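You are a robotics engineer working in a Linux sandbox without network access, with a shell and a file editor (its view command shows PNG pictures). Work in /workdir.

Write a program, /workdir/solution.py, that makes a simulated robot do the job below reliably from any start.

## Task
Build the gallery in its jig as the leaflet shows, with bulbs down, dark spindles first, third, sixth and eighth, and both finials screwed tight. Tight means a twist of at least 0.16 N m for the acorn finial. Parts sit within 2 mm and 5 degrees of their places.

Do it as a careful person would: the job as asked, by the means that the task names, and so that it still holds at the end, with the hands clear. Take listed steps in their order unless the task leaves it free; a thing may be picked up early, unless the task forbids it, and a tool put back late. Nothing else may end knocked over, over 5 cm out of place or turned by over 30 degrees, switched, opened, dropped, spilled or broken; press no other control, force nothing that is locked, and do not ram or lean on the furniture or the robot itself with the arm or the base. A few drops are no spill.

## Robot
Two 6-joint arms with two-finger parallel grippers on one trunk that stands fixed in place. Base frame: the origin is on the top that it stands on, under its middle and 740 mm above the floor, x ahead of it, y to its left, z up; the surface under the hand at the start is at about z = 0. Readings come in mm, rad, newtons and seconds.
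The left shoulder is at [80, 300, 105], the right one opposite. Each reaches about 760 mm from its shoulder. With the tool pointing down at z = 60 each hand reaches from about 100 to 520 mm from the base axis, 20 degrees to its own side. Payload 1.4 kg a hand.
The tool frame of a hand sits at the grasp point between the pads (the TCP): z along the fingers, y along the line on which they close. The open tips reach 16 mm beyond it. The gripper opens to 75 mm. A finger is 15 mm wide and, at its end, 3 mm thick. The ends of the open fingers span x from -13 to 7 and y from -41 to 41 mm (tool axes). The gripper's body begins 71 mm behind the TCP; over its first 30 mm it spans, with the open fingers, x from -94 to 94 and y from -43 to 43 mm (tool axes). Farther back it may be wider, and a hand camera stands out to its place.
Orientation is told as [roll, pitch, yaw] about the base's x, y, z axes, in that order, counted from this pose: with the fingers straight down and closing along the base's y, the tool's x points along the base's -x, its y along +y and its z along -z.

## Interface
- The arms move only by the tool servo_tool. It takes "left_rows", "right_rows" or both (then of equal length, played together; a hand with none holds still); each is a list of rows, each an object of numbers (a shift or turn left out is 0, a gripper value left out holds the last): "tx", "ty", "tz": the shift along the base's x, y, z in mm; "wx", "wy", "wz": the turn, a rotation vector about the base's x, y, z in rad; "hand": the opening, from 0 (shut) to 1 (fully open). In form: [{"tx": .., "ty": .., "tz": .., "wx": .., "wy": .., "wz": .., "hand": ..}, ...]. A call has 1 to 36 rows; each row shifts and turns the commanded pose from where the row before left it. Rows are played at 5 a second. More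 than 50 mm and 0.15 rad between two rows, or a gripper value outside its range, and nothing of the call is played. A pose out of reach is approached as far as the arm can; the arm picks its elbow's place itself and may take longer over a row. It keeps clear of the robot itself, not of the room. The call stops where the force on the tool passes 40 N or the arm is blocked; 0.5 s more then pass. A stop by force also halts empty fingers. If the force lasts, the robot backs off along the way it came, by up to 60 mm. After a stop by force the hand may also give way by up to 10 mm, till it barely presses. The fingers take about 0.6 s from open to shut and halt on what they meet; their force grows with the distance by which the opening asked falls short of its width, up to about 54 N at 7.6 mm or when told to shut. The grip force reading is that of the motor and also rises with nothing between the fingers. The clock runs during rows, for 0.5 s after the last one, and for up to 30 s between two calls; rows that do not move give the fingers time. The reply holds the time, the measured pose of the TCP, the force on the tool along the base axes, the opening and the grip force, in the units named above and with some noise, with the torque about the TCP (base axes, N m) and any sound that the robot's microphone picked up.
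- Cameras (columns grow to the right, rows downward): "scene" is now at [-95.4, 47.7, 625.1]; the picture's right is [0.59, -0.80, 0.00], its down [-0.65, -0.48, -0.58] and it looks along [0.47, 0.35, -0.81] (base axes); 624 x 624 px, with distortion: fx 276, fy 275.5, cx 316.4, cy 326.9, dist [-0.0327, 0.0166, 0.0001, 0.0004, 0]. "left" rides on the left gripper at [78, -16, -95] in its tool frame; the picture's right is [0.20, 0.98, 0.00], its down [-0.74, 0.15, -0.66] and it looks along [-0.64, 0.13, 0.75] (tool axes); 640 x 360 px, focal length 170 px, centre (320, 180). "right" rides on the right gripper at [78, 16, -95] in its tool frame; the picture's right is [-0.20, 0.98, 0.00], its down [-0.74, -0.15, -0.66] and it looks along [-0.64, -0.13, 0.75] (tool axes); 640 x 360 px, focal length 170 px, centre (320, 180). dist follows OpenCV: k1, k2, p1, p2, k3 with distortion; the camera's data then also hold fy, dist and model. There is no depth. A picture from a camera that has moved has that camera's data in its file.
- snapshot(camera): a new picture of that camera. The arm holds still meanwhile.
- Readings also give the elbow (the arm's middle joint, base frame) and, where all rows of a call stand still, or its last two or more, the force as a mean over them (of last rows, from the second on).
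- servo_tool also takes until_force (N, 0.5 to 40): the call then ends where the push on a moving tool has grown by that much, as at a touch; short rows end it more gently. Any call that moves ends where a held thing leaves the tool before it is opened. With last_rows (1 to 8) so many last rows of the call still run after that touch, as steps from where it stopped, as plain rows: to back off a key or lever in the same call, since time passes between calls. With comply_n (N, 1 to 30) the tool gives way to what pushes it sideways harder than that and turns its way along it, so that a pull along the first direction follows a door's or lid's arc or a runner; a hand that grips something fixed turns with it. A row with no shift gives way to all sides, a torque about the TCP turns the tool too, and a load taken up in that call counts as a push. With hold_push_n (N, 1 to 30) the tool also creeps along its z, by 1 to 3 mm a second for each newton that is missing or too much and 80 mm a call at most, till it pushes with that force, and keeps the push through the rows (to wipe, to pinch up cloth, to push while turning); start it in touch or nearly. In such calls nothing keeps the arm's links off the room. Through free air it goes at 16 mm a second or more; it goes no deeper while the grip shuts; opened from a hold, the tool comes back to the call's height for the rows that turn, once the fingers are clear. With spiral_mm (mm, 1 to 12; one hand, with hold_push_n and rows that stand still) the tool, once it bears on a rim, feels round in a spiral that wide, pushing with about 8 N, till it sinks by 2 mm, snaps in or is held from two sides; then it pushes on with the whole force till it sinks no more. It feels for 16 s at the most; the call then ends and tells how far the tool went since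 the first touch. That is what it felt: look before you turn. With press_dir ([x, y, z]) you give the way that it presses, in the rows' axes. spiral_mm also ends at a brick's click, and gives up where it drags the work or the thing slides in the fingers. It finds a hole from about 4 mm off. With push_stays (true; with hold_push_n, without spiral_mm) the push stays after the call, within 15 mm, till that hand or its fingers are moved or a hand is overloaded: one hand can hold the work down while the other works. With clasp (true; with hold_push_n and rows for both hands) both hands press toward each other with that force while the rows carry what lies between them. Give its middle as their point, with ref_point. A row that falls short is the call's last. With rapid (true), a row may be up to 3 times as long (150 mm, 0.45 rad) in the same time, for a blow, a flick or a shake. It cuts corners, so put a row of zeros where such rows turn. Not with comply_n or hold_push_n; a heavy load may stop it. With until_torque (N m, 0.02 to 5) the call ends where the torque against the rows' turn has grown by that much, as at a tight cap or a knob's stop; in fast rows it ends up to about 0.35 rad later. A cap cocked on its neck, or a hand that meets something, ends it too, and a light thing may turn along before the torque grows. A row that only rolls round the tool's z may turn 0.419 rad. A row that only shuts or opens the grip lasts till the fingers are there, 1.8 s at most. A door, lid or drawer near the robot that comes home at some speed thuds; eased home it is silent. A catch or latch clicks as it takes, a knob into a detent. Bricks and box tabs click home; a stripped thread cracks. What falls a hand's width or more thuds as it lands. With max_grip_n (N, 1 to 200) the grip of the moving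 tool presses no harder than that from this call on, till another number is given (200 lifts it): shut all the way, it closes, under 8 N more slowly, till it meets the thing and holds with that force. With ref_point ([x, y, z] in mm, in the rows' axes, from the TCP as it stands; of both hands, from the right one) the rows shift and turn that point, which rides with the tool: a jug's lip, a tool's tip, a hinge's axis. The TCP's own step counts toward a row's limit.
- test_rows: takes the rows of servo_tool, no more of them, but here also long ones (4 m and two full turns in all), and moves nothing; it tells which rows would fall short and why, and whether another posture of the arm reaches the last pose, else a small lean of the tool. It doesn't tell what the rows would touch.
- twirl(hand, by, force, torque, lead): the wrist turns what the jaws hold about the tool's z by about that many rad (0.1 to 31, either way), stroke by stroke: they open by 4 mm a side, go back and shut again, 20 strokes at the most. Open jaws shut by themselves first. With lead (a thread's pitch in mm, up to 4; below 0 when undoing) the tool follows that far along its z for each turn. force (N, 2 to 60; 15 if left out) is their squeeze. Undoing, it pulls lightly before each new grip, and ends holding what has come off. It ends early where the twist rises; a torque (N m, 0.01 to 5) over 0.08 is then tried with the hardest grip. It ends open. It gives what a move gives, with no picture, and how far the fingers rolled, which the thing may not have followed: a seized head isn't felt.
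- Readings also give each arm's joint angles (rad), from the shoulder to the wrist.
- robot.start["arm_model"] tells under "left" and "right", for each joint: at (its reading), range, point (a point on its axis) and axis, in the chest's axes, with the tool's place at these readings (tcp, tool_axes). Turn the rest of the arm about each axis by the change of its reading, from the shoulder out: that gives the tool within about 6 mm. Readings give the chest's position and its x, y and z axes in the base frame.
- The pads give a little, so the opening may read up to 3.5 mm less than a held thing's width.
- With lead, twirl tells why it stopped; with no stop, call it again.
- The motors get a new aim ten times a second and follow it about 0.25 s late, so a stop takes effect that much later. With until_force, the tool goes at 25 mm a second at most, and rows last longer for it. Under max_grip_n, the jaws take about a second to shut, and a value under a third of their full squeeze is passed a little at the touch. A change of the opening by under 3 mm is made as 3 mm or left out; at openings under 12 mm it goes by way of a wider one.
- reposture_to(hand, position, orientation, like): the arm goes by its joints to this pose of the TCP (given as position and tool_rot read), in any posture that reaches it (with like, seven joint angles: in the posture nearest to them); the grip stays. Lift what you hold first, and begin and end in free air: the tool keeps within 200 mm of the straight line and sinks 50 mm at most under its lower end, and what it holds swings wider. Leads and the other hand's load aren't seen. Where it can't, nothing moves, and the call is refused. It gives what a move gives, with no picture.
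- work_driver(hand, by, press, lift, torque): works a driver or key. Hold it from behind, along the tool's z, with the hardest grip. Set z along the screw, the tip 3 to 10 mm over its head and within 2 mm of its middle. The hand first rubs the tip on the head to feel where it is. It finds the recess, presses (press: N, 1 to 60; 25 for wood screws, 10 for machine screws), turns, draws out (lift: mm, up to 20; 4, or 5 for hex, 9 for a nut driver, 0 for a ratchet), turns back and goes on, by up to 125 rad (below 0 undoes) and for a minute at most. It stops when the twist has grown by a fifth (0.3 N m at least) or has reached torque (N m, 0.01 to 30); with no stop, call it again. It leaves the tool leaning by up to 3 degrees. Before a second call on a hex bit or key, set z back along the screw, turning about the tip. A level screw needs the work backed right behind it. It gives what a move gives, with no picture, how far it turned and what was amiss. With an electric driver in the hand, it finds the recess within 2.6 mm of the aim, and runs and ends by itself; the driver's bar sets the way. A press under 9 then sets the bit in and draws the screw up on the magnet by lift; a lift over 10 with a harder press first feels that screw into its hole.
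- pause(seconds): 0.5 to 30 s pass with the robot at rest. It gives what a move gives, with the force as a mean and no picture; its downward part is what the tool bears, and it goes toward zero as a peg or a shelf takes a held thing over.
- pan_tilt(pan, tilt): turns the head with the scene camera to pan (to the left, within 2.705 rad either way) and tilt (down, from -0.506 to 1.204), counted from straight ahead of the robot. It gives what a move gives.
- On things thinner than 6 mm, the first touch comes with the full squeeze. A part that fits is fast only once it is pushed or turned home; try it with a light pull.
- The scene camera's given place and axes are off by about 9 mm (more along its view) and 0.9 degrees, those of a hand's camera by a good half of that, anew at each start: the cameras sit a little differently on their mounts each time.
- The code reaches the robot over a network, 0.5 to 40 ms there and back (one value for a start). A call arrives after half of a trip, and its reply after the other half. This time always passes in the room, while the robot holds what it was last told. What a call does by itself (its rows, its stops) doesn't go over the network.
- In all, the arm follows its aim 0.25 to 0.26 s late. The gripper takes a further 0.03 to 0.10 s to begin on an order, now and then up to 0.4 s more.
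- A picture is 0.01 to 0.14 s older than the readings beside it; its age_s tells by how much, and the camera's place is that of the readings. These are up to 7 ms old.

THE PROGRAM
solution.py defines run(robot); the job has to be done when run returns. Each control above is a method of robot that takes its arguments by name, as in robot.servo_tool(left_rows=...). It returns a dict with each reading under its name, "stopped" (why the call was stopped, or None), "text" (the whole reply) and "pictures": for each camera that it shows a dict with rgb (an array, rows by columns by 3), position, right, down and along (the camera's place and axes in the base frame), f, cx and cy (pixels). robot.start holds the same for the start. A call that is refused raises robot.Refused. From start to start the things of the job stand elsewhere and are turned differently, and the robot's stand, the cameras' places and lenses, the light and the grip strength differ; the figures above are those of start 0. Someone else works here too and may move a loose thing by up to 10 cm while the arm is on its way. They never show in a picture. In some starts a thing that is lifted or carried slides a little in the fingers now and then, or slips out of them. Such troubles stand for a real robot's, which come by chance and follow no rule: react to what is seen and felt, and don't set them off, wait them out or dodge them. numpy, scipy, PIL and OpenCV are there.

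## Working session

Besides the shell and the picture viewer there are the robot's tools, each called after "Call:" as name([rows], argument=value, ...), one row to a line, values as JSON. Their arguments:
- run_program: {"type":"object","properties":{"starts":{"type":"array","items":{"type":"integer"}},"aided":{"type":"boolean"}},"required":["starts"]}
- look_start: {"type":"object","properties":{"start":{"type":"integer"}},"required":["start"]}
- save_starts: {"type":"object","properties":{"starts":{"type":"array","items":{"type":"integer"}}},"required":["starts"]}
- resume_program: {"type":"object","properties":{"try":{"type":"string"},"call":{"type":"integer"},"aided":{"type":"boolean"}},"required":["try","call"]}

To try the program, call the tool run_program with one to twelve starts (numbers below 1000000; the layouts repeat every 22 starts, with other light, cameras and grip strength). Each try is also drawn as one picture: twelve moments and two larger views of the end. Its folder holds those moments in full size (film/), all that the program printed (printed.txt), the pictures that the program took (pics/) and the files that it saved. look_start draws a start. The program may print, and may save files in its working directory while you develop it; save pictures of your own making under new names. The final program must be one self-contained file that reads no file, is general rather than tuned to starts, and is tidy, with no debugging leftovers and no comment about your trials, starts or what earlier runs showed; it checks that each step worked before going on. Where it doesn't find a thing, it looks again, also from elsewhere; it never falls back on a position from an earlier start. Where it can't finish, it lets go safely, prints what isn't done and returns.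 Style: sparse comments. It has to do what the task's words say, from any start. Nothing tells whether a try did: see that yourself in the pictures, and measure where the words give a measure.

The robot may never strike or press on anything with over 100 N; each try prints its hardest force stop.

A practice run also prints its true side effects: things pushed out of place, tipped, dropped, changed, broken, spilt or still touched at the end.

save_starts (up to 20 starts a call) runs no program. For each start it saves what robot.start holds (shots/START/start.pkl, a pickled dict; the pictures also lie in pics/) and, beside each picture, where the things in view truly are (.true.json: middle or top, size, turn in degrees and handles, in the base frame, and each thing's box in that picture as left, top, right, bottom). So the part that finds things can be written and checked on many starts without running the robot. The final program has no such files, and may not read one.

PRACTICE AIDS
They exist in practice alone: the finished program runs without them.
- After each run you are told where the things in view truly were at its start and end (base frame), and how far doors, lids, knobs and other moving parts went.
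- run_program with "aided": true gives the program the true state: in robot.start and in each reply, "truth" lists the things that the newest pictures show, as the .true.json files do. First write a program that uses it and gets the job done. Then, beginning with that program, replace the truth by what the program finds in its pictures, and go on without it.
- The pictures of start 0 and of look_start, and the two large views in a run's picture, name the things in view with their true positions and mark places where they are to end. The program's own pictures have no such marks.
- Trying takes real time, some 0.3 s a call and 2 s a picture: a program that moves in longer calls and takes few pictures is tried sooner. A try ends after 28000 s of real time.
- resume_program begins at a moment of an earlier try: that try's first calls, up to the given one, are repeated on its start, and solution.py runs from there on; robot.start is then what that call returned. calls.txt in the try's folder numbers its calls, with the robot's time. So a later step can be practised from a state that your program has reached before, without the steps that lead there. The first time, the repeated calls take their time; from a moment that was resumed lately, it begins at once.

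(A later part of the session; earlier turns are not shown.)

Call:
run_program(starts=[308,311,313,315,317,319,320,322,325,328])

```text
start 308: the program ran to its end; ended at 1144 s after 809 calls; force stops 0; side effects: none; picture: runs/040_start308/film.png
truly, at the start (base frame, mm): gallery jig middle [235.0, 330.0, 18.0], turned -90.0 degrees; gallery foot rail middle [235.0, 550.0, 62.0], turned 0.0 degrees; gallery top rail middle [301.0, 618.0, 17.0], turned -172.0 degrees; end post middle [130.0, 781.0, 39.0], turned 89.0 degrees; end post middle [185.0, 735.0, 39.0], turned -179.0 degrees; dark spindle middle [130.0, 80.0, 51.0], turned -89.0 degrees; dark spindle middle [185.0, 81.0, 51.0], turned -89.0 degrees; dark spindle middle [240.0, 82.0, 51.0], turned -89.0 degrees; dark spindle middle [295.0, 83.0, 51.0], turned -89.0 degrees; pale spindle middle [132.0, 5.0, 51.0], turned -89.0 degrees; pale spindle middle [187.0, 6.0, 51.0], turned -89.0 degrees; pale spindle middle [242.0, 7.0, 51.0], turned -89.0 degrees; pale spindle middle [297.0, 8.0, 51.0], turned -89.0 degrees; acorn finial middle [353.0, 769.0, 25.0], turned 81.0 degrees; acorn finial middle [428.0, 757.0, 14.0], turned 68.0 degrees; gallery leaflet middle [525.0, 330.0, 133.0], turned -90.0 degrees
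truly, at the end (base frame, mm): gallery jig middle [235.0, 330.0, 18.0], turned -90.0 degrees; gallery foot rail middle [235.0, 330.0, 79.0], turned 90.0 degrees; gallery top rail middle [235.0, 330.0, 114.0], turned -90.0 degrees; end post middle [234.0, 203.0, 76.0], turned -52.0 degrees; end post middle [236.0, 457.0, 76.0], turned 174.0 degrees; dark spindle middle [235.0, 428.0, 76.0], turned 74.0 degrees; dark spindle middle [235.0, 372.0, 76.0], turned 44.0 degrees; dark spindle middle [235.0, 288.0, 76.0], turned -47.0 degrees; dark spindle middle [235.0, 232.0, 76.0], turned -58.0 degrees; pale spindle middle [235.0, 400.0, 76.0], turned 74.0 degrees; pale spindle middle [235.0, 344.0, 76.0], turned -30.0 degrees; pale spindle middle [235.0, 316.0, 76.0], turned -30.0 degrees; pale spindle middle [235.0, 260.0, 76.0], turned -45.0 degrees; acorn finial middle [235.0, 457.0, 138.0], turned -79.0 degrees; acorn finial middle [235.0, 203.0, 138.0], turned -73.0 degrees; left gallery parts board middle [235.0, 645.0, 5.0], turned -90.0 degrees
truly, parts that move: vice jaw slides from 0 (shut) to 80 (open) mm: -0 at the start, -0 to -0 on the way, -0 at the end
Trying again: the post has slipped out of the fingers.
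The gallery is built.

start 311: the program ran to its end; ended at 1141 s after 833 calls; force stops 0; side effects: none; picture: runs/040_start311/film.png
truly, at the start (base frame, mm): gallery jig middle [235.0, 330.0, 18.0], turned -90.0 degrees; gallery foot rail middle [235.0, 550.0, 62.0], turned 0.0 degrees; gallery top rail middle [235.0, 625.0, 17.0], turned 0.0 degrees; end post middle [106.0, 746.0, 39.0], turned -26.0 degrees; end post middle [205.0, 762.0, 39.0], turned -96.0 degrees; dark spindle middle [148.0, 89.0, 51.0], turned -90.0 degrees; dark spindle middle [203.0, 88.0, 51.0], turned -90.0 degrees; dark spindle middle [258.0, 88.0, 51.0], turned -90.0 degrees; dark spindle middle [313.0, 88.0, 51.0], turned -90.0 degrees; pale spindle middle [147.0, 14.0, 51.0], turned -90.0 degrees; pale spindle middle [202.0, 13.0, 51.0], turned -90.0 degrees; pale spindle middle [257.0, 13.0, 51.0], turned -90.0 degrees; pale spindle middle [312.0, 13.0, 51.0], turned -90.0 degrees; acorn finial middle [349.0, 750.0, 25.0], turned -46.0 degrees; acorn finial middle [388.0, 677.0, 25.0], turned 133.0 degrees; gallery leaflet middle [525.0, 330.0, 133.0], turned -90.0 degrees
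truly, at the end (base frame, mm): gallery jig middle [235.0, 330.0, 18.0], turned -90.0 degrees; gallery foot rail middle [235.0, 330.0, 79.0], turned 90.0 degrees; gallery top rail middle [235.0, 330.0, 114.0], turned 90.0 degrees; end post middle [236.0, 457.0, 76.0], turned -54.0 degrees; end post middle [235.0, 204.0, 76.0], turned 141.0 degrees; dark spindle middle [235.0, 428.0, 76.0], turned 60.0 degrees; dark spindle middle [235.0, 372.0, 76.0], turned -29.0 degrees; dark spindle middle [235.0, 288.0, 76.0], turned -45.0 degrees; dark spindle middle [235.0, 232.0, 76.0], turned -63.0 degrees; pale spindle middle [235.0, 400.0, 76.0], turned 74.0 degrees; pale spindle middle [235.0, 344.0, 76.0], turned -30.0 degrees; pale spindle middle [235.0, 316.0, 76.0], turned -45.0 degrees; pale spindle middle [235.0, 261.0, 76.0], turned -44.0 degrees; acorn finial middle [235.0, 203.0, 138.0], turned 64.0 degrees; acorn finial middle [235.0, 457.0, 138.0], turned -19.0 degrees; left gallery parts board middle [235.0, 645.0, 5.0], turned -90.0 degrees
truly, parts that move: vice jaw slides from 0 (shut) to 80 (open) mm: -0 at the start, -0 to -0 on the way, -0 at the end
Trying again: the finial is not where it was.
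The gallery is built.

start 313: the program ran to its end; ended at 1208 s after 915 calls; force stops 0; side effects: none; picture: runs/040_start313/film.png
truly, at the start (base frame, mm): gallery jig middle [235.0, 330.0, 18.0], turned -90.0 degrees; gallery foot rail middle [235.0, 550.0, 62.0], turned 0.0 degrees; gallery top rail middle [294.0, 628.0, 17.0], turned 172.0 degrees; end post middle [150.0, 739.0, 39.0], turned -36.0 degrees; end post middle [213.0, 781.0, 39.0], turned 15.0 degrees; dark spindle middle [127.0, 81.0, 51.0], turned -89.0 degrees; dark spindle middle [182.0, 82.0, 51.0], turned -89.0 degrees; dark spindle middle [237.0, 83.0, 51.0], turned -89.0 degrees; dark spindle middle [292.0, 84.0, 51.0], turned -89.0 degrees; pale spindle middle [128.0, 6.0, 51.0], turned -89.0 degrees; pale spindle middle [183.0, 7.0, 51.0], turned -89.0 degrees; pale spindle middle [238.0, 8.0, 51.0], turned -89.0 degrees; pale spindle middle [293.0, 9.0, 51.0], turned -89.0 degrees; acorn finial middle [300.0, 747.0, 25.0], turned 164.0 degrees; acorn finial middle [389.0, 771.0, 25.0], turned 78.0 degrees; gallery leaflet middle [532.0, 303.0, 133.0], turned -90.0 degrees
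truly, at the end (base frame, mm): gallery jig middle [235.0, 331.0, 18.0], turned -90.0 degrees; gallery foot rail middle [235.0, 331.0, 79.0], turned 90.0 degrees; gallery top rail middle [235.0, 331.0, 114.0], turned -90.0 degrees; end post middle [236.0, 458.0, 76.0], turned -36.0 degrees; end post middle [235.0, 204.0, 76.0], turned -110.0 degrees; dark spindle middle [235.0, 429.0, 76.0], turned 75.0 degrees; dark spindle middle [235.0, 373.0, 76.0], turned -16.0 degrees; dark spindle middle [235.0, 289.0, 76.0], turned -37.0 degrees; dark spindle middle [234.0, 233.0, 76.0], turned -48.0 degrees; pale spindle middle [235.0, 401.0, 76.0], turned 79.0 degrees; pale spindle middle [235.0, 345.0, 76.0], turned -27.0 degrees; pale spindle middle [235.0, 317.0, 76.0], turned -30.0 degrees; pale spindle middle [235.0, 261.0, 76.0], turned -51.0 degrees; acorn finial middle [235.0, 458.0, 138.0], turned 0.0 degrees; acorn finial middle [235.0, 204.0, 138.0], turned -159.0 degrees; left gallery parts board middle [235.0, 645.0, 5.0], turned -90.0 degrees
truly, parts that move: vice jaw slides from 0 (shut) to 80 (open) mm: -0 at the start, -0 to -0 on the way, -0 at the end
The gallery is built.

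start 315: the program ran to its end; ended at 1236 s after 769 calls; force stops 0; side effects: none; picture: runs/040_start315/film.png
truly, at the start (base frame, mm): gallery jig middle [235.0, 330.0, 18.0], turned -90.0 degrees; gallery foot rail middle [235.0, 550.0, 62.0], turned 0.0 degrees; gallery top rail middle [235.0, 625.0, 17.0], turned 0.0 degrees; end post middle [102.0, 831.0, 11.0], turned -171.0 degrees; end post middle [254.0, 781.0, 39.0], turned -116.0 degrees; dark spindle middle [135.0, 90.0, 51.0], turned -90.0 degrees; dark spindle middle [190.0, 90.0, 51.0], turned -90.0 degrees; dark spindle middle [245.0, 90.0, 51.0], turned -90.0 degrees; dark spindle middle [300.0, 90.0, 51.0], turned -90.0 degrees; pale spindle middle [135.0, 15.0, 51.0], turned -90.0 degrees; pale spindle middle [190.0, 15.0, 51.0], turned -90.0 degrees; pale spindle middle [245.0, 15.0, 51.0], turned -90.0 degrees; pale spindle middle [300.0, 15.0, 51.0], turned -90.0 degrees; acorn finial middle [327.0, 821.0, 13.0], turned 134.0 degrees; acorn finial middle [431.0, 727.0, 12.0], turned -95.0 degrees; gallery leaflet middle [515.0, 356.0, 133.0], turned -90.0 degrees
truly, at the end (base frame, mm): gallery jig middle [235.0, 330.0, 18.0], turned -90.0 degrees; gallery foot rail middle [235.0, 330.0, 79.0], turned 90.0 degrees; gallery top rail middle [235.0, 625.0, 17.0], turned 0.0 degrees; end post middle [235.0, 203.0, 76.0], turned -16.0 degrees; end post middle [235.0, 457.0, 76.0], turned -127.0 degrees; dark spindle middle [235.0, 428.0, 76.0], turned 54.0 degrees; dark spindle middle [235.0, 372.0, 76.0], turned 60.0 degrees; dark spindle middle [230.0, 289.0, 79.0], turned -72.0 degrees; dark spindle middle [235.0, 232.0, 76.0], turned -42.0 degrees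; pale spindle middle [235.0, 400.0, 76.0], turned 78.0 degrees; pale spindle middle [238.0, 339.0, 80.0], turned 66.0 degrees; pale spindle middle [235.0, 316.0, 76.0], turned -19.0 degrees; pale spindle middle [235.0, 260.0, 76.0], turned -53.0 degrees; acorn finial middle [327.0, 821.0, 13.0], turned 134.0 degrees; left gallery parts board middle [235.0, 645.0, 5.0], turned -90.0 degrees; gallery leaflet middle [515.0, 356.0, 133.0], turned -90.0 degrees
truly, parts that move: vice jaw slides from 0 (shut) to 80 (open) mm: -0 at the start, -0 to -0 on the way, -0 at the end
Trying again: the post is not where it was.
Trying again: the post is not where it was.
Trying again: the post is not where it was.
Trying again: the post is not where it was.
Trying again: the post is not where it was.
Giving up: the post is not where it was.
Not done: end post 1, top rail, finial 1, finial 2.

start 317: the program ran to its end; ended at 1079 s after 765 calls; force stops 0; side effects: none; picture: runs/040_start317/film.png
truly, at the start (base frame, mm): gallery jig middle [235.0, 330.0, 18.0], turned -90.0 degrees; gallery foot rail middle [235.0, 550.0, 62.0], turned 0.0 degrees; gallery top rail middle [235.0, 625.0, 17.0], turned 0.0 degrees; end post middle [149.0, 764.0, 39.0], turned -47.0 degrees; end post middle [247.0, 680.0, 39.0], turned 5.0 degrees; dark spindle middle [135.0, 90.0, 51.0], turned -90.0 degrees; dark spindle middle [190.0, 90.0, 51.0], turned -90.0 degrees; dark spindle middle [245.0, 90.0, 51.0], turned -90.0 degrees; dark spindle middle [300.0, 90.0, 51.0], turned -90.0 degrees; pale spindle middle [135.0, 15.0, 51.0], turned -90.0 degrees; pale spindle middle [190.0, 15.0, 51.0], turned -90.0 degrees; pale spindle middle [245.0, 15.0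, 51.0], turned -90.0 degrees; pale spindle middle [300.0, 15.0, 51.0], turned -90.0 degrees; acorn finial middle [349.0, 779.0, 25.0], turned 135.0 degrees; acorn finial middle [350.0, 705.0, 25.0], turned -180.0 degrees; gallery leaflet middle [525.0, 343.0, 133.0], turned -92.0 degrees
truly, at the end (base frame, mm): gallery jig middle [235.0, 330.0, 18.0], turned -90.0 degrees; gallery foot rail middle [235.0, 330.0, 79.0], turned 90.0 degrees; gallery top rail middle [235.0, 330.0, 114.0], turned 90.0 degrees; end post middle [235.0, 203.0, 76.0], turned 168.0 degrees; end post middle [235.0, 457.0, 76.0], turned -5.0 degrees; dark spindle middle [235.0, 428.0, 76.0], turned 75.0 degrees; dark spindle middle [235.0, 372.0, 76.0], turned -30.0 degrees; dark spindle middle [235.0, 288.0, 76.0], turned -95.0 degrees; dark spindle middle [235.0, 232.0, 76.0], turned -60.0 degrees; pale spindle middle [235.0, 400.0, 76.0], turned 75.0 degrees; pale spindle middle [235.0, 344.0, 76.0], turned -30.0 degrees; pale spindle middle [235.0, 316.0, 76.0], turned -15.0 degrees; pale spindle middle [235.0, 260.0, 76.0], turned -45.0 degrees; acorn finial middle [235.0, 203.0, 138.0], turned -111.0 degrees; acorn finial middle [235.0, 457.0, 138.0], turned 23.0 degrees; left gallery parts board middle [235.0, 645.0, 5.0], turned -90.0 degrees
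truly, parts that move: vice jaw slides from 0 (shut) to 80 (open) mm: -0 at the start, -0 to -0 on the way, -0 at the end
The gallery is built.

start 319: the program ran to its end; ended at 1097 s after 816 calls; force stops 0; side effects: none; picture: runs/040_start319/film.png
truly, at the start (base frame, mm): gallery jig middle [355.0, 321.0, 18.0], turned 1.0 degrees; gallery foot rail middle [318.0, 516.0, 62.0], turned 0.0 degrees; gallery top rail middle [318.0, 591.0, 17.0], turned 0.0 degrees; end post middle [187.0, 736.0, 39.0], turned 29.0 degrees; end post middle [350.0, 642.0, 39.0], turned -174.0 degrees; dark spindle middle [239.0, 88.0, 51.0], turned -91.0 degrees; dark spindle middle [294.0, 87.0, 51.0], turned -91.0 degrees; dark spindle middle [349.0, 86.0, 51.0], turned -91.0 degrees; dark spindle middle [404.0, 85.0, 51.0], turned -91.0 degrees; pale spindle middle [238.0, 13.0, 51.0], turned -91.0 degrees; pale spindle middle [293.0, 12.0, 51.0], turned -91.0 degrees; pale spindle middle [348.0, 11.0, 51.0], turned -91.0 degrees; pale spindle middle [403.0, 10.0, 51.0], turned -91.0 degrees; acorn finial middle [381.0, 696.0, 25.0], turned -54.0 degrees; acorn finial middle [453.0, 648.0, 25.0], turned -85.0 degrees; gallery leaflet middle [630.0, 303.0, 133.0], turned -90.0 degrees
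truly, at the end (base frame, mm): gallery jig middle [355.0, 321.0, 18.0], turned 1.0 degrees; gallery foot rail middle [355.0, 321.0, 79.0], turned 1.0 degrees; gallery top rail middle [355.0, 321.0, 114.0], turned 1.0 degrees; end post middle [228.0, 318.0, 76.0], turned -20.0 degrees; end post middle [481.0, 324.0, 76.0], turned 137.0 degrees; dark spindle middle [453.0, 323.0, 76.0], turned -44.0 degrees; dark spindle middle [397.0, 322.0, 76.0], turned -44.0 degrees; dark spindle middle [313.0, 320.0, 76.0], turned -44.0 degrees; dark spindle middle [257.0, 319.0, 76.0], turned -45.0 degrees; pale spindle middle [425.0, 323.0, 76.0], turned -29.0 degrees; pale spindle middle [369.0, 321.0, 76.0], turned -28.0 degrees; pale spindle middle [341.0, 321.0, 76.0], turned -44.0 degrees; pale spindle middle [285.0, 320.0, 76.0], turned -22.0 degrees; acorn finial middle [482.0, 323.0, 138.0], turned 110.0 degrees; acorn finial middle [228.0, 319.0, 138.0], turned 104.0 degrees; left gallery parts board middle [317.0, 611.0, 5.0], turned -90.0 degrees
truly, parts that move: vice screw bar turns from 0 (shut) to 200 (open) degrees: -0 at the start, -0 to -0 on the way, -0 at the end; vice jaw slides from 0 (shut) to 80 (open) mm: -0 at the start, -0 to -0 on the way, -0 at the end
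The gallery is built.

start 320: the program ran to its end; ended at 1174 s after 882 calls; force stops 0; side effects: none; picture: runs/040_start320/film.png
truly, at the start (base frame, mm): gallery jig middle [332.0, 115.0, 18.0], turned 165.0 degrees; gallery foot rail middle [318.0, 340.0, 62.0], turned -2.0 degrees; gallery top rail middle [321.0, 415.0, 17.0], turned -2.0 degrees; end post middle [249.0, 571.0, 39.0], turned 53.0 degrees; end post middle [330.0, 553.0, 39.0], turned 100.0 degrees; dark spindle middle [232.0, -139.0, 51.0], turned -90.0 degrees; dark spindle middle [287.0, -139.0, 51.0], turned -90.0 degrees; dark spindle middle [342.0, -139.0, 51.0], turned -90.0 degrees; dark spindle middle [397.0, -140.0, 51.0], turned -90.0 degrees; pale spindle middle [232.0, -214.0, 51.0], turned -90.0 degrees; pale spindle middle [287.0, -214.0, 51.0], turned -90.0 degrees; pale spindle middle [342.0, -214.0, 51.0], turned -90.0 degrees; pale spindle middle [397.0, -215.0, 51.0], turned -90.0 degrees; acorn finial middle [401.0, 538.0, 25.0], turned -28.0 degrees; acorn finial middle [484.0, 482.0, 25.0], turned 90.0 degrees; right gallery parts board middle [332.0, -214.0, 11.0], turned -90.0 degrees
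truly, at the end (base frame, mm): gallery jig middle [332.0, 115.0, 18.0], turned 165.0 degrees; gallery foot rail middle [332.0, 115.0, 79.0], turned -15.0 degrees; gallery top rail middle [332.0, 116.0, 114.0], turned -15.0 degrees; end post middle [455.0, 82.0, 76.0], turned -32.0 degrees; end post middle [209.0, 149.0, 76.0], turned 22.0 degrees; dark spindle middle [426.0, 90.0, 76.0], turned -45.0 degrees; dark spindle middle [372.0, 104.0, 76.0], turned -60.0 degrees; dark spindle middle [291.0, 126.0, 76.0], turned -78.0 degrees; dark spindle middle [237.0, 141.0, 76.0], turned -152.0 degrees; pale spindle middle [399.0, 97.0, 76.0], turned -45.0 degrees; pale spindle middle [345.0, 112.0, 76.0], turned -75.0 degrees; pale spindle middle [318.0, 119.0, 76.0], turned -78.0 degrees; pale spindle middle [264.0, 134.0, 76.0], turned -89.0 degrees; acorn finial middle [454.0, 82.0, 138.0], turned 105.0 degrees; acorn finial middle [209.0, 148.0, 138.0], turned -122.0 degrees; left gallery parts board middle [321.0, 435.0, 5.0], turned -92.0 degrees
Trying again: the top rail is not where it was.
The gallery is built.

start 322: the program ran to its end; ended at 1123 s after 825 calls; force stops 0; side effects: none; picture: runs/040_start322/film.png
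truly, at the start (base frame, mm): gallery jig middle [335.0, 330.0, 18.0], turned -90.0 degrees; gallery foot rail middle [335.0, 550.0, 62.0], turned 0.0 degrees; gallery top rail middle [335.0, 625.0, 17.0], turned 0.0 degrees; end post middle [174.0, 711.0, 39.0], turned 82.0 degrees; end post middle [491.0, 787.0, 39.0], turned -168.0 degrees; dark spindle middle [235.0, 90.0, 51.0], turned -90.0 degrees; dark spindle middle [290.0, 90.0, 51.0], turned -90.0 degrees; dark spindle middle [345.0, 90.0, 51.0], turned -90.0 degrees; dark spindle middle [400.0, 90.0, 51.0], turned -90.0 degrees; pale spindle middle [235.0, 15.0, 51.0], turned -90.0 degrees; pale spindle middle [290.0, 15.0, 51.0], turned -90.0 degrees; pale spindle middle [345.0, 15.0, 51.0], turned -90.0 degrees; pale spindle middle [400.0, 15.0, 51.0], turned -90.0 degrees; acorn finial middle [396.0, 764.0, 25.0], turned 38.0 degrees; acorn finial middle [490.0, 724.0, 25.0], turned 14.0 degrees; gallery leaflet middle [630.0, 370.0, 133.0], turned -89.0 degrees
truly, at the end (base frame, mm): gallery jig middle [335.0, 329.0, 18.0], turned -90.0 degrees; gallery foot rail middle [335.0, 330.0, 79.0], turned 90.0 degrees; gallery top rail middle [335.0, 330.0, 114.0], turned 90.0 degrees; end post middle [336.0, 457.0, 76.0], turned 72.0 degrees; end post middle [335.0, 203.0, 76.0], turned 80.0 degrees; dark spindle middle [336.0, 428.0, 76.0], turned 45.0 degrees; dark spindle middle [335.0, 372.0, 76.0], turned -28.0 degrees; dark spindle middle [335.0, 288.0, 76.0], turned -62.0 degrees; dark spindle middle [335.0, 232.0, 76.0], turned -62.0 degrees; pale spindle middle [335.0, 400.0, 76.0], turned 44.0 degrees; pale spindle middle [335.0, 344.0, 76.0], turned -45.0 degrees; pale spindle middle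 [335.0, 316.0, 76.0], turned -44.0 degrees; pale spindle middle [335.0, 260.0, 76.0], turned -45.0 degrees; acorn finial middle [335.0, 457.0, 138.0], turned -134.0 degrees; acorn finial middle [335.0, 203.0, 138.0], turned 169.0 degrees; left gallery parts board middle [335.0, 645.0, 5.0], turned -90.0 degrees
truly, parts that move: vice jaw slides from 0 (shut) to 80 (open) mm: -0 at the start, -0 to -0 on the way, -0 at the end; vice screw bar turns from 0 (shut) to 200 (open) degrees: -0 at the start, -0 to -0 on the way, -0 at the end
The gallery is built.

start 325: the program ran to its end; ended at 1175 s after 865 calls; force stops 0; side effects: none; picture: runs/040_start325/film.png
truly, at the start (base frame, mm): gallery jig middle [404.0, 97.0, 18.0], turned -1.0 degrees; gallery foot rail middle [353.0, 299.0, 62.0], turned 1.0 degrees; gallery top rail middle [417.0, 538.0, 17.0], turned -172.0 degrees; end post middle [210.0, 523.0, 39.0], turned -174.0 degrees; end post middle [417.0, 373.0, 39.0], turned 31.0 degrees; dark spindle middle [284.0, -167.0, 51.0], turned -87.0 degrees; dark spindle middle [339.0, -164.0, 51.0], turned -87.0 degrees; dark spindle middle [394.0, -162.0, 51.0], turned -87.0 degrees; dark spindle middle [449.0, -159.0, 51.0], turned -87.0 degrees; pale spindle middle [288.0, -242.0, 51.0], turned -87.0 degrees; pale spindle middle [343.0, -239.0, 51.0], turned -87.0 degrees; pale spindle middle [398.0, -237.0, 51.0], turned -87.0 degrees; pale spindle middle [453.0, -234.0, 51.0], turned -87.0 degrees; acorn finial middle [463.0, 355.0, 25.0], turned 93.0 degrees; acorn finial middle [496.0, 425.0, 25.0], turned 160.0 degrees; right gallery parts board middle [388.0, -237.0, 11.0], turned -87.0 degrees
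truly, at the end (base frame, mm): gallery jig middle [404.0, 97.0, 18.0], turned -1.0 degrees; gallery foot rail middle [404.0, 97.0, 79.0], turned -1.0 degrees; gallery top rail middle [403.0, 97.0, 114.0], turned 179.0 degrees; end post middle [277.0, 100.0, 76.0], turned 111.0 degrees; end post middle [530.0, 95.0, 76.0], turned 31.0 degrees; dark spindle middle [501.0, 95.0, 76.0], turned -66.0 degrees; dark spindle middle [445.0, 96.0, 76.0], turned -61.0 degrees; dark spindle middle [361.0, 98.0, 76.0], turned -61.0 degrees; pale spindle middle [473.0, 96.0, 76.0], turned -32.0 degrees; pale spindle middle [418.0, 97.0, 76.0], turned -61.0 degrees; pale spindle middle [389.0, 97.0, 76.0], turned -62.0 degrees; acorn finial middle [531.0, 95.0, 138.0], turned -99.0 degrees; acorn finial middle [277.0, 100.0, 138.0], turned -50.0 degrees; left gallery parts board middle [352.0, 394.0, 5.0], turned -89.0 degrees
The gallery is built.

start 328: the program ran to its end; ended at 1255 s after 921 calls; force stops 0; side effects: none; picture: runs/040_start328/film.png
truly, at the start (base frame, mm): gallery jig middle [235.0, 330.0, 18.0], turned -90.0 degrees; gallery foot rail middle [235.0, 550.0, 62.0], turned 0.0 degrees; gallery top rail middle [235.0, 625.0, 17.0], turned 0.0 degrees; end post middle [24.0, 743.0, 30.0], turned -114.0 degrees; end post middle [271.0, 775.0, 39.0], turned 160.0 degrees; dark spindle middle [130.0, 79.0, 51.0], turned -88.0 degrees; dark spindle middle [185.0, 81.0, 51.0], turned -88.0 degrees; dark spindle middle [240.0, 82.0, 51.0], turned -88.0 degrees; dark spindle middle [295.0, 84.0, 51.0], turned -88.0 degrees; pale spindle middle [132.0, 4.0, 51.0], turned -88.0 degrees; pale spindle middle [187.0, 6.0, 51.0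], turned -88.0 degrees; pale spindle middle [242.0, 7.0, 51.0], turned -88.0 degrees; pale spindle middle [297.0, 9.0, 51.0], turned -88.0 degrees; acorn finial middle [391.0, 812.0, 14.0], turned 0.0 degrees; acorn finial middle [392.0, 724.0, 25.0], turned -143.0 degrees; gallery leaflet middle [524.0, 251.0, 133.0], turned -91.0 degrees
truly, at the end (base frame, mm): gallery jig middle [235.0, 330.0, 18.0], turned -90.0 degrees; gallery foot rail middle [235.0, 330.0, 79.0], turned 90.0 degrees; gallery top rail middle [235.0, 329.0, 114.0], turned 90.0 degrees; end post middle [235.0, 457.0, 76.0], turned -134.0 degrees; end post middle [235.0, 203.0, 76.0], turned 51.0 degrees; dark spindle middle [236.0, 428.0, 76.0], turned 72.0 degrees; dark spindle middle [235.0, 372.0, 76.0], turned -32.0 degrees; dark spindle middle [235.0, 288.0, 76.0], turned -30.0 degrees; dark spindle middle [235.0, 232.0, 76.0], turned -66.0 degrees; pale spindle middle [235.0, 400.0, 76.0], turned 78.0 degrees; pale spindle middle [235.0, 344.0, 76.0], turned -15.0 degrees; pale spindle middle [235.0, 316.0, 76.0], turned -27.0 degrees; pale spindle middle [235.0, 260.0, 76.0], turned -78.0 degrees; acorn finial middle [235.0, 203.0, 138.0], turned -51.0 degrees; acorn finial middle [235.0, 457.0, 138.0], turned 38.0 degrees; left gallery parts board middle [235.0, 645.0, 5.0], turned -90.0 degrees
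truly, parts that move: vice jaw slides from 0 (shut) to 80 (open) mm: -0 at the start, -0 to -0 on the way, -0 at the end
The gallery is built.
```

View /workdir/runs/040_start315/film.png

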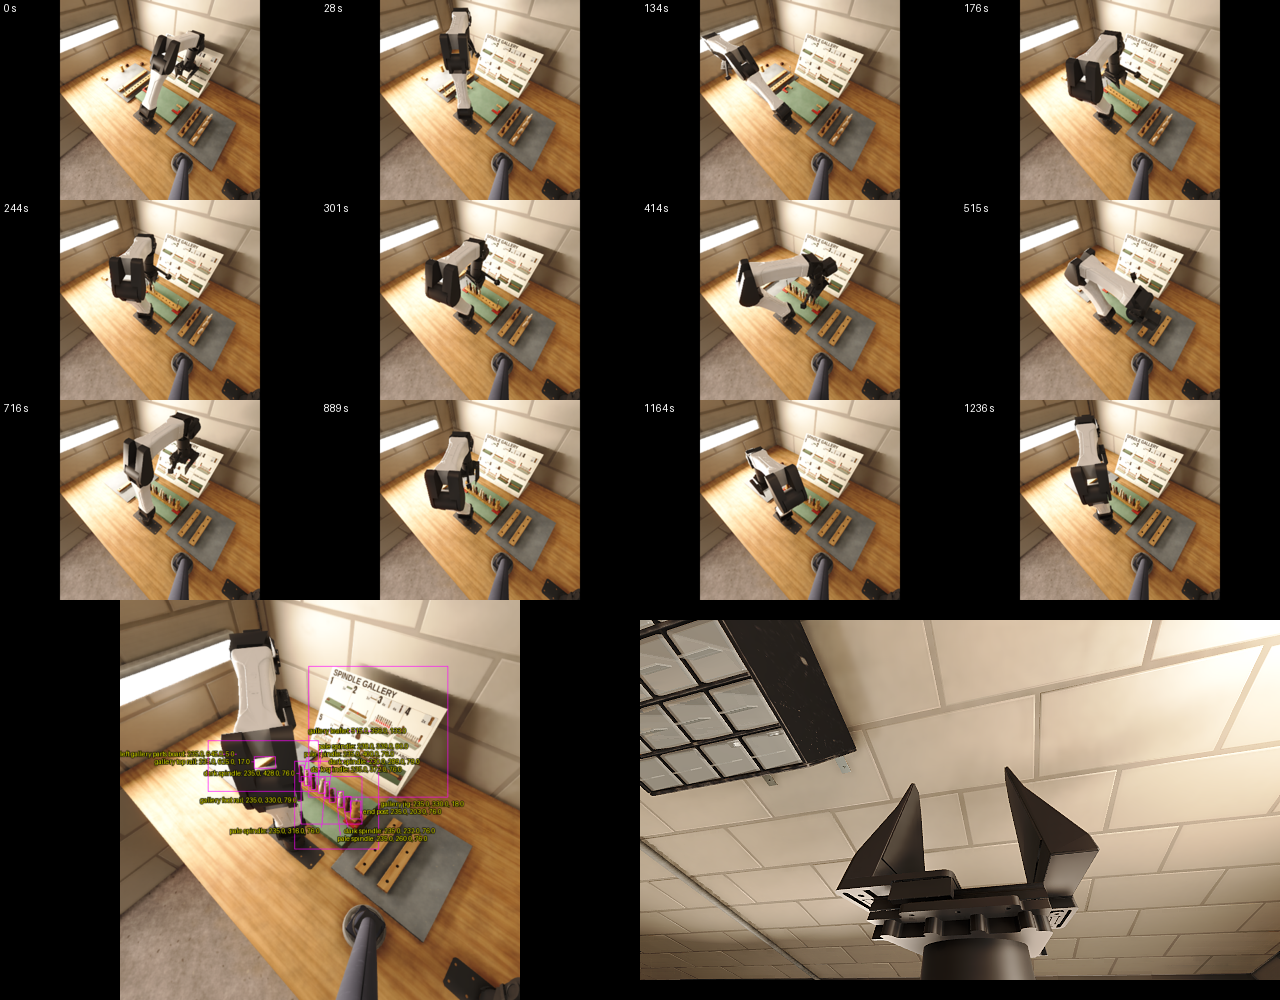

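View /workdir/runs/040_start325/film.png

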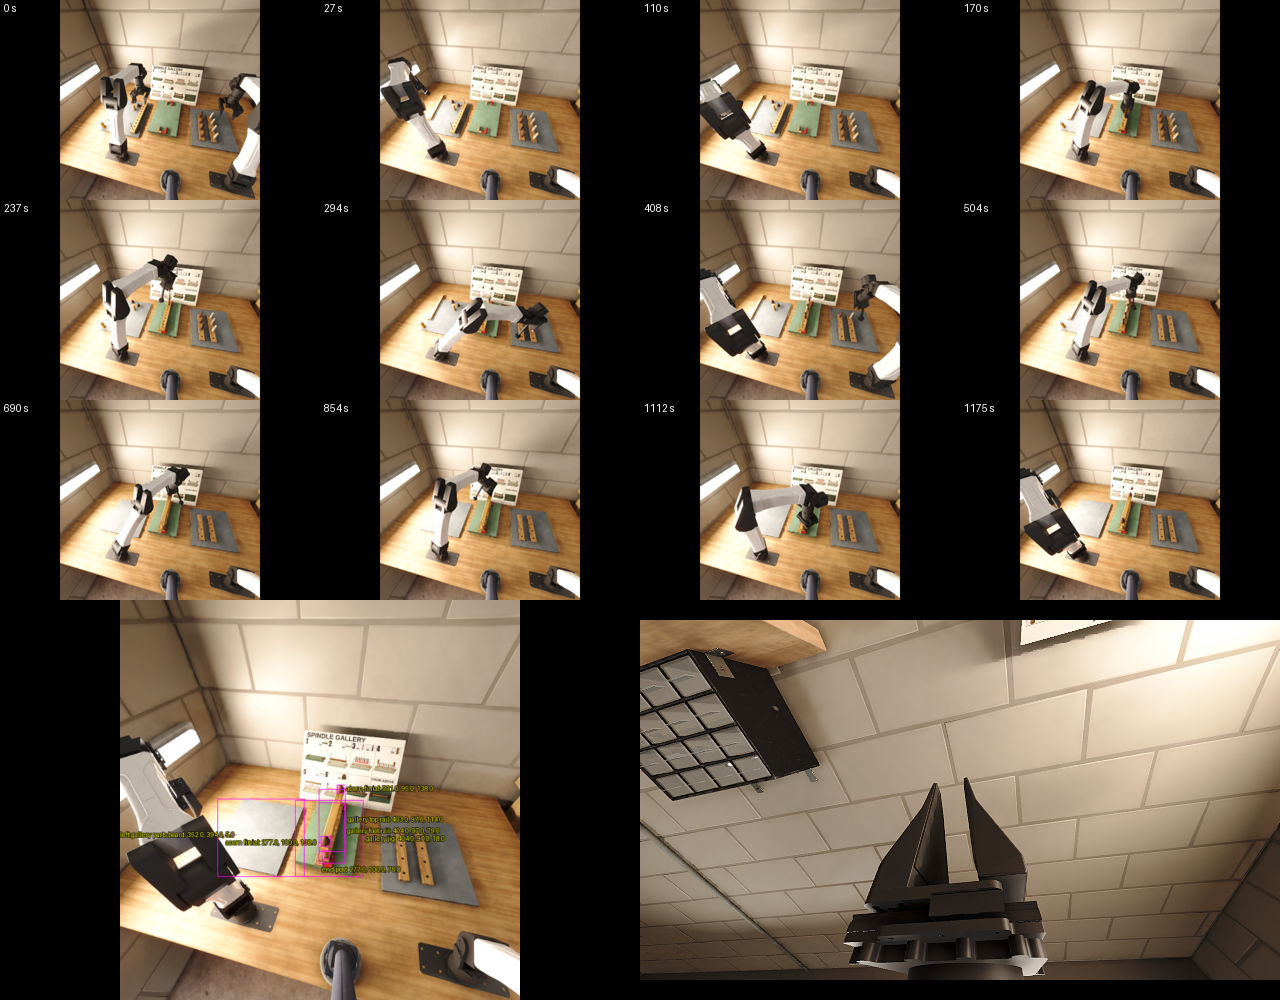

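```bash
cd /workdir && ls runs/040_start315 runs/040_start315/film && ls runs/040_start315/pics | grep png | wc -l && head -5 runs/040_start315/calls.txt && cat runs/040_start315/pics/020_left.json
```

```text
runs/040_start315:
calls.txt
film
film.png
pics
printed.txt
solution.py

runs/040_start315/film:
00_0s.png
01_28s.png
02_134s.png
03_176s.png
04_244s.png
05_301s.png
06_414s.png
07_515s.png
08_716s.png
09_889s.png
10_1164s.png
11_1236s.png
225
1 1.2 s servo_tool
2 2.3 s servo_tool
3 5.0 s servo_tool
4 6.6 s servo_tool
5 6.6 s snapshotcat: runs/040_start315/pics/020_left.json: No such file or directory
```

```bash
cd /workdir && cat runs/040_start315/printed.txt | head -50 && wc -l src/*.py && cat src/i_hands.py
```

```text
Trying again: the post is not where it was.
Trying again: the post is not where it was.
Trying again: the post is not where it was.
Trying again: the post is not where it was.
Trying again: the post is not where it was.
Giving up: the post is not where it was.
Not done: end post 1, top rail, finial 1, finial 2.
  249 src/a_geometry.py
  117 src/b_kinematics.py
  216 src/c_vision.py
  246 src/d_world.py
  128 src/e_arm.py
  171 src/f_planner.py
  169 src/g_search.py
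  201 src/h_scout.py
  328 src/i_hands.py
  198 src/j_builder.py
   11 src/z_run.py
 2034 total
# ---------------------------------------------------------------- taking and fitting

HOVER, FLEX, FAINT = 14, 0.8, 0.55


class Seat:
    """A place on a thing or on the table. What is put there first meets it by entry higher up, at the touch points."""

    def __init__(self, on, local, entry=0.0, touch=(0,)):
        self.on, self.local, self.entry, self.touch = on, local, entry, np.outer(touch, X)

    @property
    def T(self):
        return self.local if self.on is None else self.on.T @ self.local

    def over(self, arm, S, height, aside=0.0):
        """The tool's pose that has the held thing, turned by S, so high over this seat."""
        T = shifted(self.T @ S, Z * height + aside)
        return arm.eased(T @ inv(arm.held.T), T[:3, 3])

    def misfit(self, thing):
        """How far a thing is beside and above this seat, and by how much it leans."""
        here = inv(self.T) @ thing.place
        points = carry(here, self.touch * np.sign(here[0, 0])) - self.touch
        return norm(points[:, :2]).max(), points[:, 2].max(), lean(here)

    def holds(self, thing):
        known = thing.T is not None and (self.on is None or self.on.T is not None)
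        return known and thing.arm is None and (np.abs(self.misfit(thing)) < (3.5, 2.5, 0.08)).all()


def rise_over(thing, H):
    """How far the fingers have to rise from the grasp H to clear the thing."""
    near = carry(thing.place, thing.shape.cloud)
    near = near[norm((near - H[:3, 3])[:, :2]) < 50]
    return (near[:, 2].max() - carry(H, FINGER_TIP)[:, 2].min() + 8) / approach(H)[2]


def to_take(arm, room, thing, grip):
    """The cost of taking a thing with this grip, and the symmetry that goes with it. None where it can't be done."""
    poses = thing.T @ SYMMETRIES[thing.kind] @ grip.T
    rise = max(rise_over(thing, poses[poses[:, 2, 2].argmin()]), thing.sunk + HOVER)
    found = stance_for(arm, room, poses, grip.width + WIDE, (0, min(rise / 2, 15), rise))
    return found and (found[0], SYMMETRIES[thing.kind][found[1]])


def to_fit(arm, room, kind, seat, grasp, width):
    """The same for putting a thing into a seat."""
    top = seat.entry + HOVER
    found = stance_for(arm, room, seat.T @ TURNS[kind] @ grasp, width + AJAR, (0, 15, top / 2, top), seat.T[:3, 3] + Z * seat.entry)
    return found and (found[0], TURNS[kind][found[1]])


def cheapest(options, count=1):
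    return dict(sorted(options.items(), key=lambda item: item[1][0])[:count])


class Hands(Scout):
    """Takes things and puts them into their seats."""

    def takes(self, thing, ways, stand_in=None):
        """Those of the ways (arm, grip) in which a thing can be taken, with the cost added."""
        rooms = {arm: self.room(arm, thing, more=[stand_in or thing]) for arm in self.arms}
        found = {(arm, grip): to_take(arm, rooms[arm], stand_in or thing, grip) for arm, grip in ways}
        return {way: (ways[way][0] + take[0], take[1]) for way, take in found.items() if take}

    def fits(self, thing, seat, ways):
        rooms = {arm: self.room(arm, thing) for arm in self.arms}
        found = {(arm, grip): to_fit(arm, rooms[arm], thing.kind, seat, grip.T, grip.width) for arm, grip in ways}
        return {way: (ways[way][0] + fit[0], ways[way][1]) for way, fit in found.items() if fit}

    def stops(self, thing):
        """Free places where a thing can be put down for a while."""
        known, kind = self.known(thing), thing.kind
        room, spots, ring = self.room(self.active, thing), [], spokes(12)
        for arm, bearing, radius in product(self.arms, np.arange(-1.2, 1.7, 0.15), (260, 310, 360, 410)):
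            spot = base_of(arm.side) + turn(Z * bearing * arm.side)[:, 0] * radius
            patch = spot + np.vstack([ring * 25, ring * 50])
            heights = level(known, patch)
            if np.ptp(heights) == 0 and heights[0] < JIG_TOP and on_table(spot + ring * 90).all():
                spot[2] = heights[0]
                free = min(room.clearance(spot + ring * r + Z * r * 0.6, 0, r * 0.55) / r for r in (12, 30, 60, 100, 150))
                spots.append((abs(radius - 330) / 400 + norm(spot - thing.middle) / 1500 - 4 * free, spot))
        chosen = []
        for _, spot in sorted(spots, key=lambda s: s[0]):
            if len(chosen) < 5 and all(norm(spot - other) > 90 for other in chosen):
                chosen.append(spot)
        rests = [(rest, 12 if lean(rest) > 0.8 else 1) for rest in RESTS[kind][kind == 'spindle':2]] if kind in SMALL else [(pose(), 12)]
        seats = [Seat(None, flat(*spot, 2 * np.pi * k / count) @ rest) for spot in chosen for rest, count in rests for k in range(count)]
        if kind == 'spindle':
            seats += [seat for stand in known if stand.kind == 'stand' for seat in rack(stand)]
        return [seat for seat in seats if room.clearance(carry(shifted(seat.T, Z * (seat.entry + 6)), thing.shape.cloud)) > 4]

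    def plan(self, thing, seat, tried):
        """Arm, grip, symmetry and where to go: to the seat, or else to a stop where the thing can be taken anew."""
        def price(arm, grip):
            shunned = sum(2 * np.exp(-3 * abs(grip.tilt - g.tilt)) for a, g in tried[1:] if a is arm)
            return grip.cost + 1.5 * (arm is not self.active) + shunned

        ways = {way: (price(*way), None) for way in product(self.arms, GRIPS[thing.kind])}
        for limit in (1.5, np.inf):
            takes = self.takes(thing, {way: known for way, known in ways.items() if known[0] < limit})
            options = [(cost, *way, S, seat) for way, (cost, S) in self.fits(thing, seat, takes).items()]
            if any(option[0] < 4 for option in options):
                break
        if takes and not any(option[0] < 10 for option in options):
            takes, onward = cheapest(takes, 10), cheapest(self.fits(thing, seat, ways), 24)
            for stop in self.stops(thing):
                for way, (cost, S) in cheapest(self.fits(thing, stop, takes)).items():
                    stand_in = Thing(thing.kind)
                    stand_in.T = stop.T
                    rest = min([again for again, _ in self.takes(thing, onward, stand_in).values()], default=50)
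                    options.append((0.5 * cost + rest + 3, *way, S, stop))
        if not options:
            raise Trouble(f'there is no grasp for the {thing.kind}')
        return min(options, key=lambda option: option[0])[1:]

    def confirm(self, arm, thing):
        """Looks whether a thing is still where it is believed to be."""
        base = thing.base
        if base is thing and thing.kind not in LEVELS:
            self.world.loosen(thing, doubt(1.5, 0, 0, 0.005))
        self.look(arm)
        if base.kind in LEVELS and not self.shown(base):
            self.trace(base)
            raise Trouble(f'the {base.kind} had been moved')
        if thing.kind in GRIPS and arm.held is None and thing.match < GONE:
            here, width = arm.tool, arm.width
            if not self.verify(arm, thing):
                raise Trouble(f'the {thing.kind} is not where it was')
            self.travel(arm, here, width)

    def verify(self, arm, thing):
        """Looks at a thing from up to three sides. One that is not there counts as lost."""
        sights = []
        for aside in (0, -0.9, 0.9):
            if self.peek(arm, thing.middle, [aside], 110 if thing.kind in SMALL else 190):
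                sights.append((thing.match, thing.share))
                if thing.match > 0.7:
                    return True
        if rating(sights) < GONE and sum(share for _, share in sights) > 0.2:
            thing.lose()
        return thing.T is not None

    def take(self, arm, thing, grip, S):
        def over(height):
            H = thing.T @ S @ grip.T
            H = shifted(H, approach(H) * height)
            return arm.eased(H, H[:3, 3])

        rise = rise_over(thing, over(0))
        headroom = carry(thing.T, thing.shape.cloud)[:, 2].max() + 25 - over(rise)[2, 3]
        if headroom > 30:
            self.travel(arm, arm.true(raised(arm.aim(over(rise)), arm.side, headroom))[0], grip.width + WIDE)
            self.confirm(arm, thing)
        self.travel(arm, over(rise), grip.width + WIDE)
        self.confirm(arm, thing)
        if norm(gap(arm.tool, over(rise))[:3]) > 2.5:
            arm.go(over(rise))
        arm.steer(over(4), step=10)
        self.confirm(arm, thing)
        arm.settle(over(0))
        ideal, before, lift = inv(grip.T), arm.tool, max(thing.sunk + HOVER, 20)
        arm.grip(0)
        if not grip.feels(arm.width):
            arm.grip(grip.width + WIDE)
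            arm.go(over(rise))
            self.verify(arm, thing)
            raise Trouble(f'the fingers have missed the {thing.kind}')
        T = nudged(ideal, gap(ideal, inv(before) @ thing.T @ S) * [1, 0, 1, 0, 1, 0])
        self.world.put(thing, T, np.diag(np.array([0.7, 0.4, 0.6, 0.01, 0.012, 0.01]) ** 2), arm=arm)
        arm.held, arm.hold, thing.sunk = thing, grip, 0
        H = shifted(arm.tool, Z * lift)
        arm.go(arm.eased(H, H[:3, 3]), step=8)

    def slacken(self, thing, slide, pivot):
        """Allows for a held thing having slid downward and pivoted between the pads."""
        M, down = lever(thing.T[:3, 3] - Z * 9), thing.arm.tool[2, :3] * [1, 0, 1]
        cov = np.diag(np.array([0.1 + slide / 6, 0.03, 0.1 + slide / 6, 0.002, 0.003 + pivot, 0.002]) ** 2)
        cov[:3, :3] += np.outer(down, down) * slide ** 2
        self.world.loosen(thing, M @ cov @ M.T)

    def regard(self, arm):
        """Looks at the thing in the hand. Returns whether it has shifted there."""
        world, thing, view = self.world, arm.held, arm.snapshot()
        before, trials = world.remember(), []
        for slide, pivot, handicap in ((0, 0, 0), (4, 0, 0.13), (0, 0.15, 0.16), (8, 0.3, 0.2)):
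            if not trials or max(trial[0] for trial in trials) < 0.75:
                world.recall(before)
                self.slacken(thing, slide, pivot)
                self.study(view)
                trials.append((thing.match - handicap, handicap > 0, world.remember()))
        _, shifted_in_hand, memory = max(trials, key=lambda trial: trial[0])
        world.recall(memory)
        return shifted_in_hand

    def fit(self, arm, seat):
        """Brings the held thing to a seat, feels it in, presses it home and lets go."""
        thing, grip, bias = arm.held, arm.hold, 0.0

        def over(height, aside=0.0):
            return seat.over(arm, S, height + bias, aside)

        def height():
            return carry(thing.place, thing.shape.middle)[2] - carry(seat.T, thing.shape.middle)[2] - bias

        def press(to, aside):
            """Goes down to a height; where it lags, it pushes harder and makes up for the wrist's give."""
            T, push = over(to, aside), arm.allowance
            for _ in range(3):
                arm.go(nudged(T, push), step=2.5)
                if height() < max(to + 1.4, 1) or arm.force[2] > 7:
                    break
                push = push + gap(arm.tool, T) * [1, 1, 0, 1, 1, 1] - [0, 0, 2.5, 0, 0, 0]
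            return height() - to

        for _ in range(3):
            found = to_fit(arm, self.room(arm), thing.kind, seat, inv(thing.T), grip.width)
            if not found:
                raise Trouble(f'the {thing.kind} is held badly')
            S = found[1]
            self.travel(arm, over(seat.entry + HOVER))
            if not self.regard(arm):
                break
        if seat.on is not None and not self.shown(seat.on.base):
            self.confirm(arm, seat.on)
        if 0 < seat.entry < 5:
            # So shallow an entry can only be told from a touch on the rim beside it.
            aside = unit(arm.tool[:3, 1] * [1, 1, 0]) * 6.5
            arm.steer(over(seat.entry + 4.5, aside), step=5)
            bias = np.clip(press(seat.entry - 4, aside) - 4 + FLEX, -2, 4)
            arm.go(over(seat.entry + 8, aside), step=5)
        aside = np.zeros(3)
        for attempt in range(12 if seat.entry else 0):
            aside = spiral(attempt - 1) * 0.55
            arm.steer(over(seat.entry + 4.5, aside), step=5)
            self.regard(arm)
            for above in (3, 2, 1.8, 1.7, 1.6, 1.5):
                arm.steer(over(seat.entry + above, aside))
                beside = carry(thing.place, seat.touch) - carry(seat.T @ S, seat.touch) - aside
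                if above < 3 and norm(beside[:, :2]).max() < 0.6:
                    break
            if press(seat.entry - 4, aside) < 1.4:
                break
            self.slacken(thing, max(abs(height() + FLEX - seat.entry) - 1, 0), 0.02 * (thing.kind != 'finial'))
            arm.go(over(seat.entry + 8, aside), step=5)
            if thing.match < FAINT:
                raise Trouble(f'the {thing.kind} is held badly')
        else:
            if seat.entry:
                arm.go(over(seat.entry + HOVER), step=5)
                raise Trouble(f'the {thing.kind} does not go in')
            arm.steer(over(3), step=5)
        snags, home = 0, -3.5 if seat.entry else -1.5
        while snags < 2 + seat.entry / 8:
            goal = max(height() - 6, home)
            short = press(goal, aside)
            if (goal == home or snags) and height() < 1 + min(snags, 3):
                break
            if short > 2.5:
                snags += 1
                press(height() + 2, aside)
                self.slacken(thing, 0, 0.03)
                self.regard(arm)
                aside = spiral(snags - 1) * 0.5
        left = height()
        press(max(left + 1.5, -0.5), aside)
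        self.let_go(arm, seat, S, left)

    def let_go(self, arm, seat, S, left):
        thing, H = arm.held, arm.tool
        H, arm.held = shifted(H, approach(H) * rise_over(thing, H)), None
        tilt, yaw = (0.02, 1e-4) if thing.kind in SMALL else (0.004, 0.004)
        cov = doubt(0.5, 1.5 + max(left, 0) / 2, tilt, yaw) if seat.entry else resting(thing.shape, seat.T, 2)
        self.world.put(thing, seat.T @ S, cov, on=seat.on)
        thing.sunk = seat.entry
        arm.grip(arm.hold.width + AJAR)
        arm.go(arm.eased(H, H[:3, 3]), step=10)
        self.look(arm)
        if not seat.entry:
            thing.lose()
        elif not (thing.match > SEEN and seat.holds(thing)):
            self.verify(arm, thing)

    def set_down(self, arm):
        """Puts the held thing down at the best stop to which there is a way."""
        thing, room = arm.held, self.room(arm)
        fits = {stop: to_fit(arm, room, thing.kind, stop, inv(thing.T), arm.hold.width) for stop in self.stops(thing)}
        for stop, (_, S) in cheapest({stop: (fit[0] + 3 * lean(stop.T), fit[1]) for stop, fit in fits.items() if fit}, 12).items():
            if self.try_travel(arm, stop.over(arm, S, stop.entry + HOVER)):
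                return self.fit(arm, stop)
        raise Trouble(f'there is no place to put the {thing.kind} down')

    def install(self, thing, seat):
        """Brings a thing into its seat, in as many goes as it takes."""
        setbacks, tried = [], []
        for _ in range(20):
            if seat.holds(thing):
                return
            try:
                if thing.T is None:
                    self.locate(thing)
                elif thing.arm is None:
                    arm, grip, S, target = self.plan(thing, seat, tried)
                    tried.append((arm, grip))
                    self.use(arm)
                    self.take(arm, thing, grip, S)
                    self.fit(arm, target)
                elif len(setbacks) % 2 and thing.match > FAINT:
                    self.fit(thing.arm, seat)
                else:
                    self.set_down(thing.arm)
            except Trouble as trouble:
                setbacks.append(str(trouble))
                if setbacks.count(str(trouble)) > 5:
                    raise
                print(f'Trying again: {trouble}.')
        raise Trouble(f'the {thing.kind} does not get into its place')


def spiral(k):
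    return turn(Z * k * 2.4)[:, 0] * np.sqrt(k + 1) * (k > 0)


def rack(stand):
    return [Seat(stand, flat(x, y, RACK_TOP - TENON), TENON) for x, y in RACK_HOLES]
```

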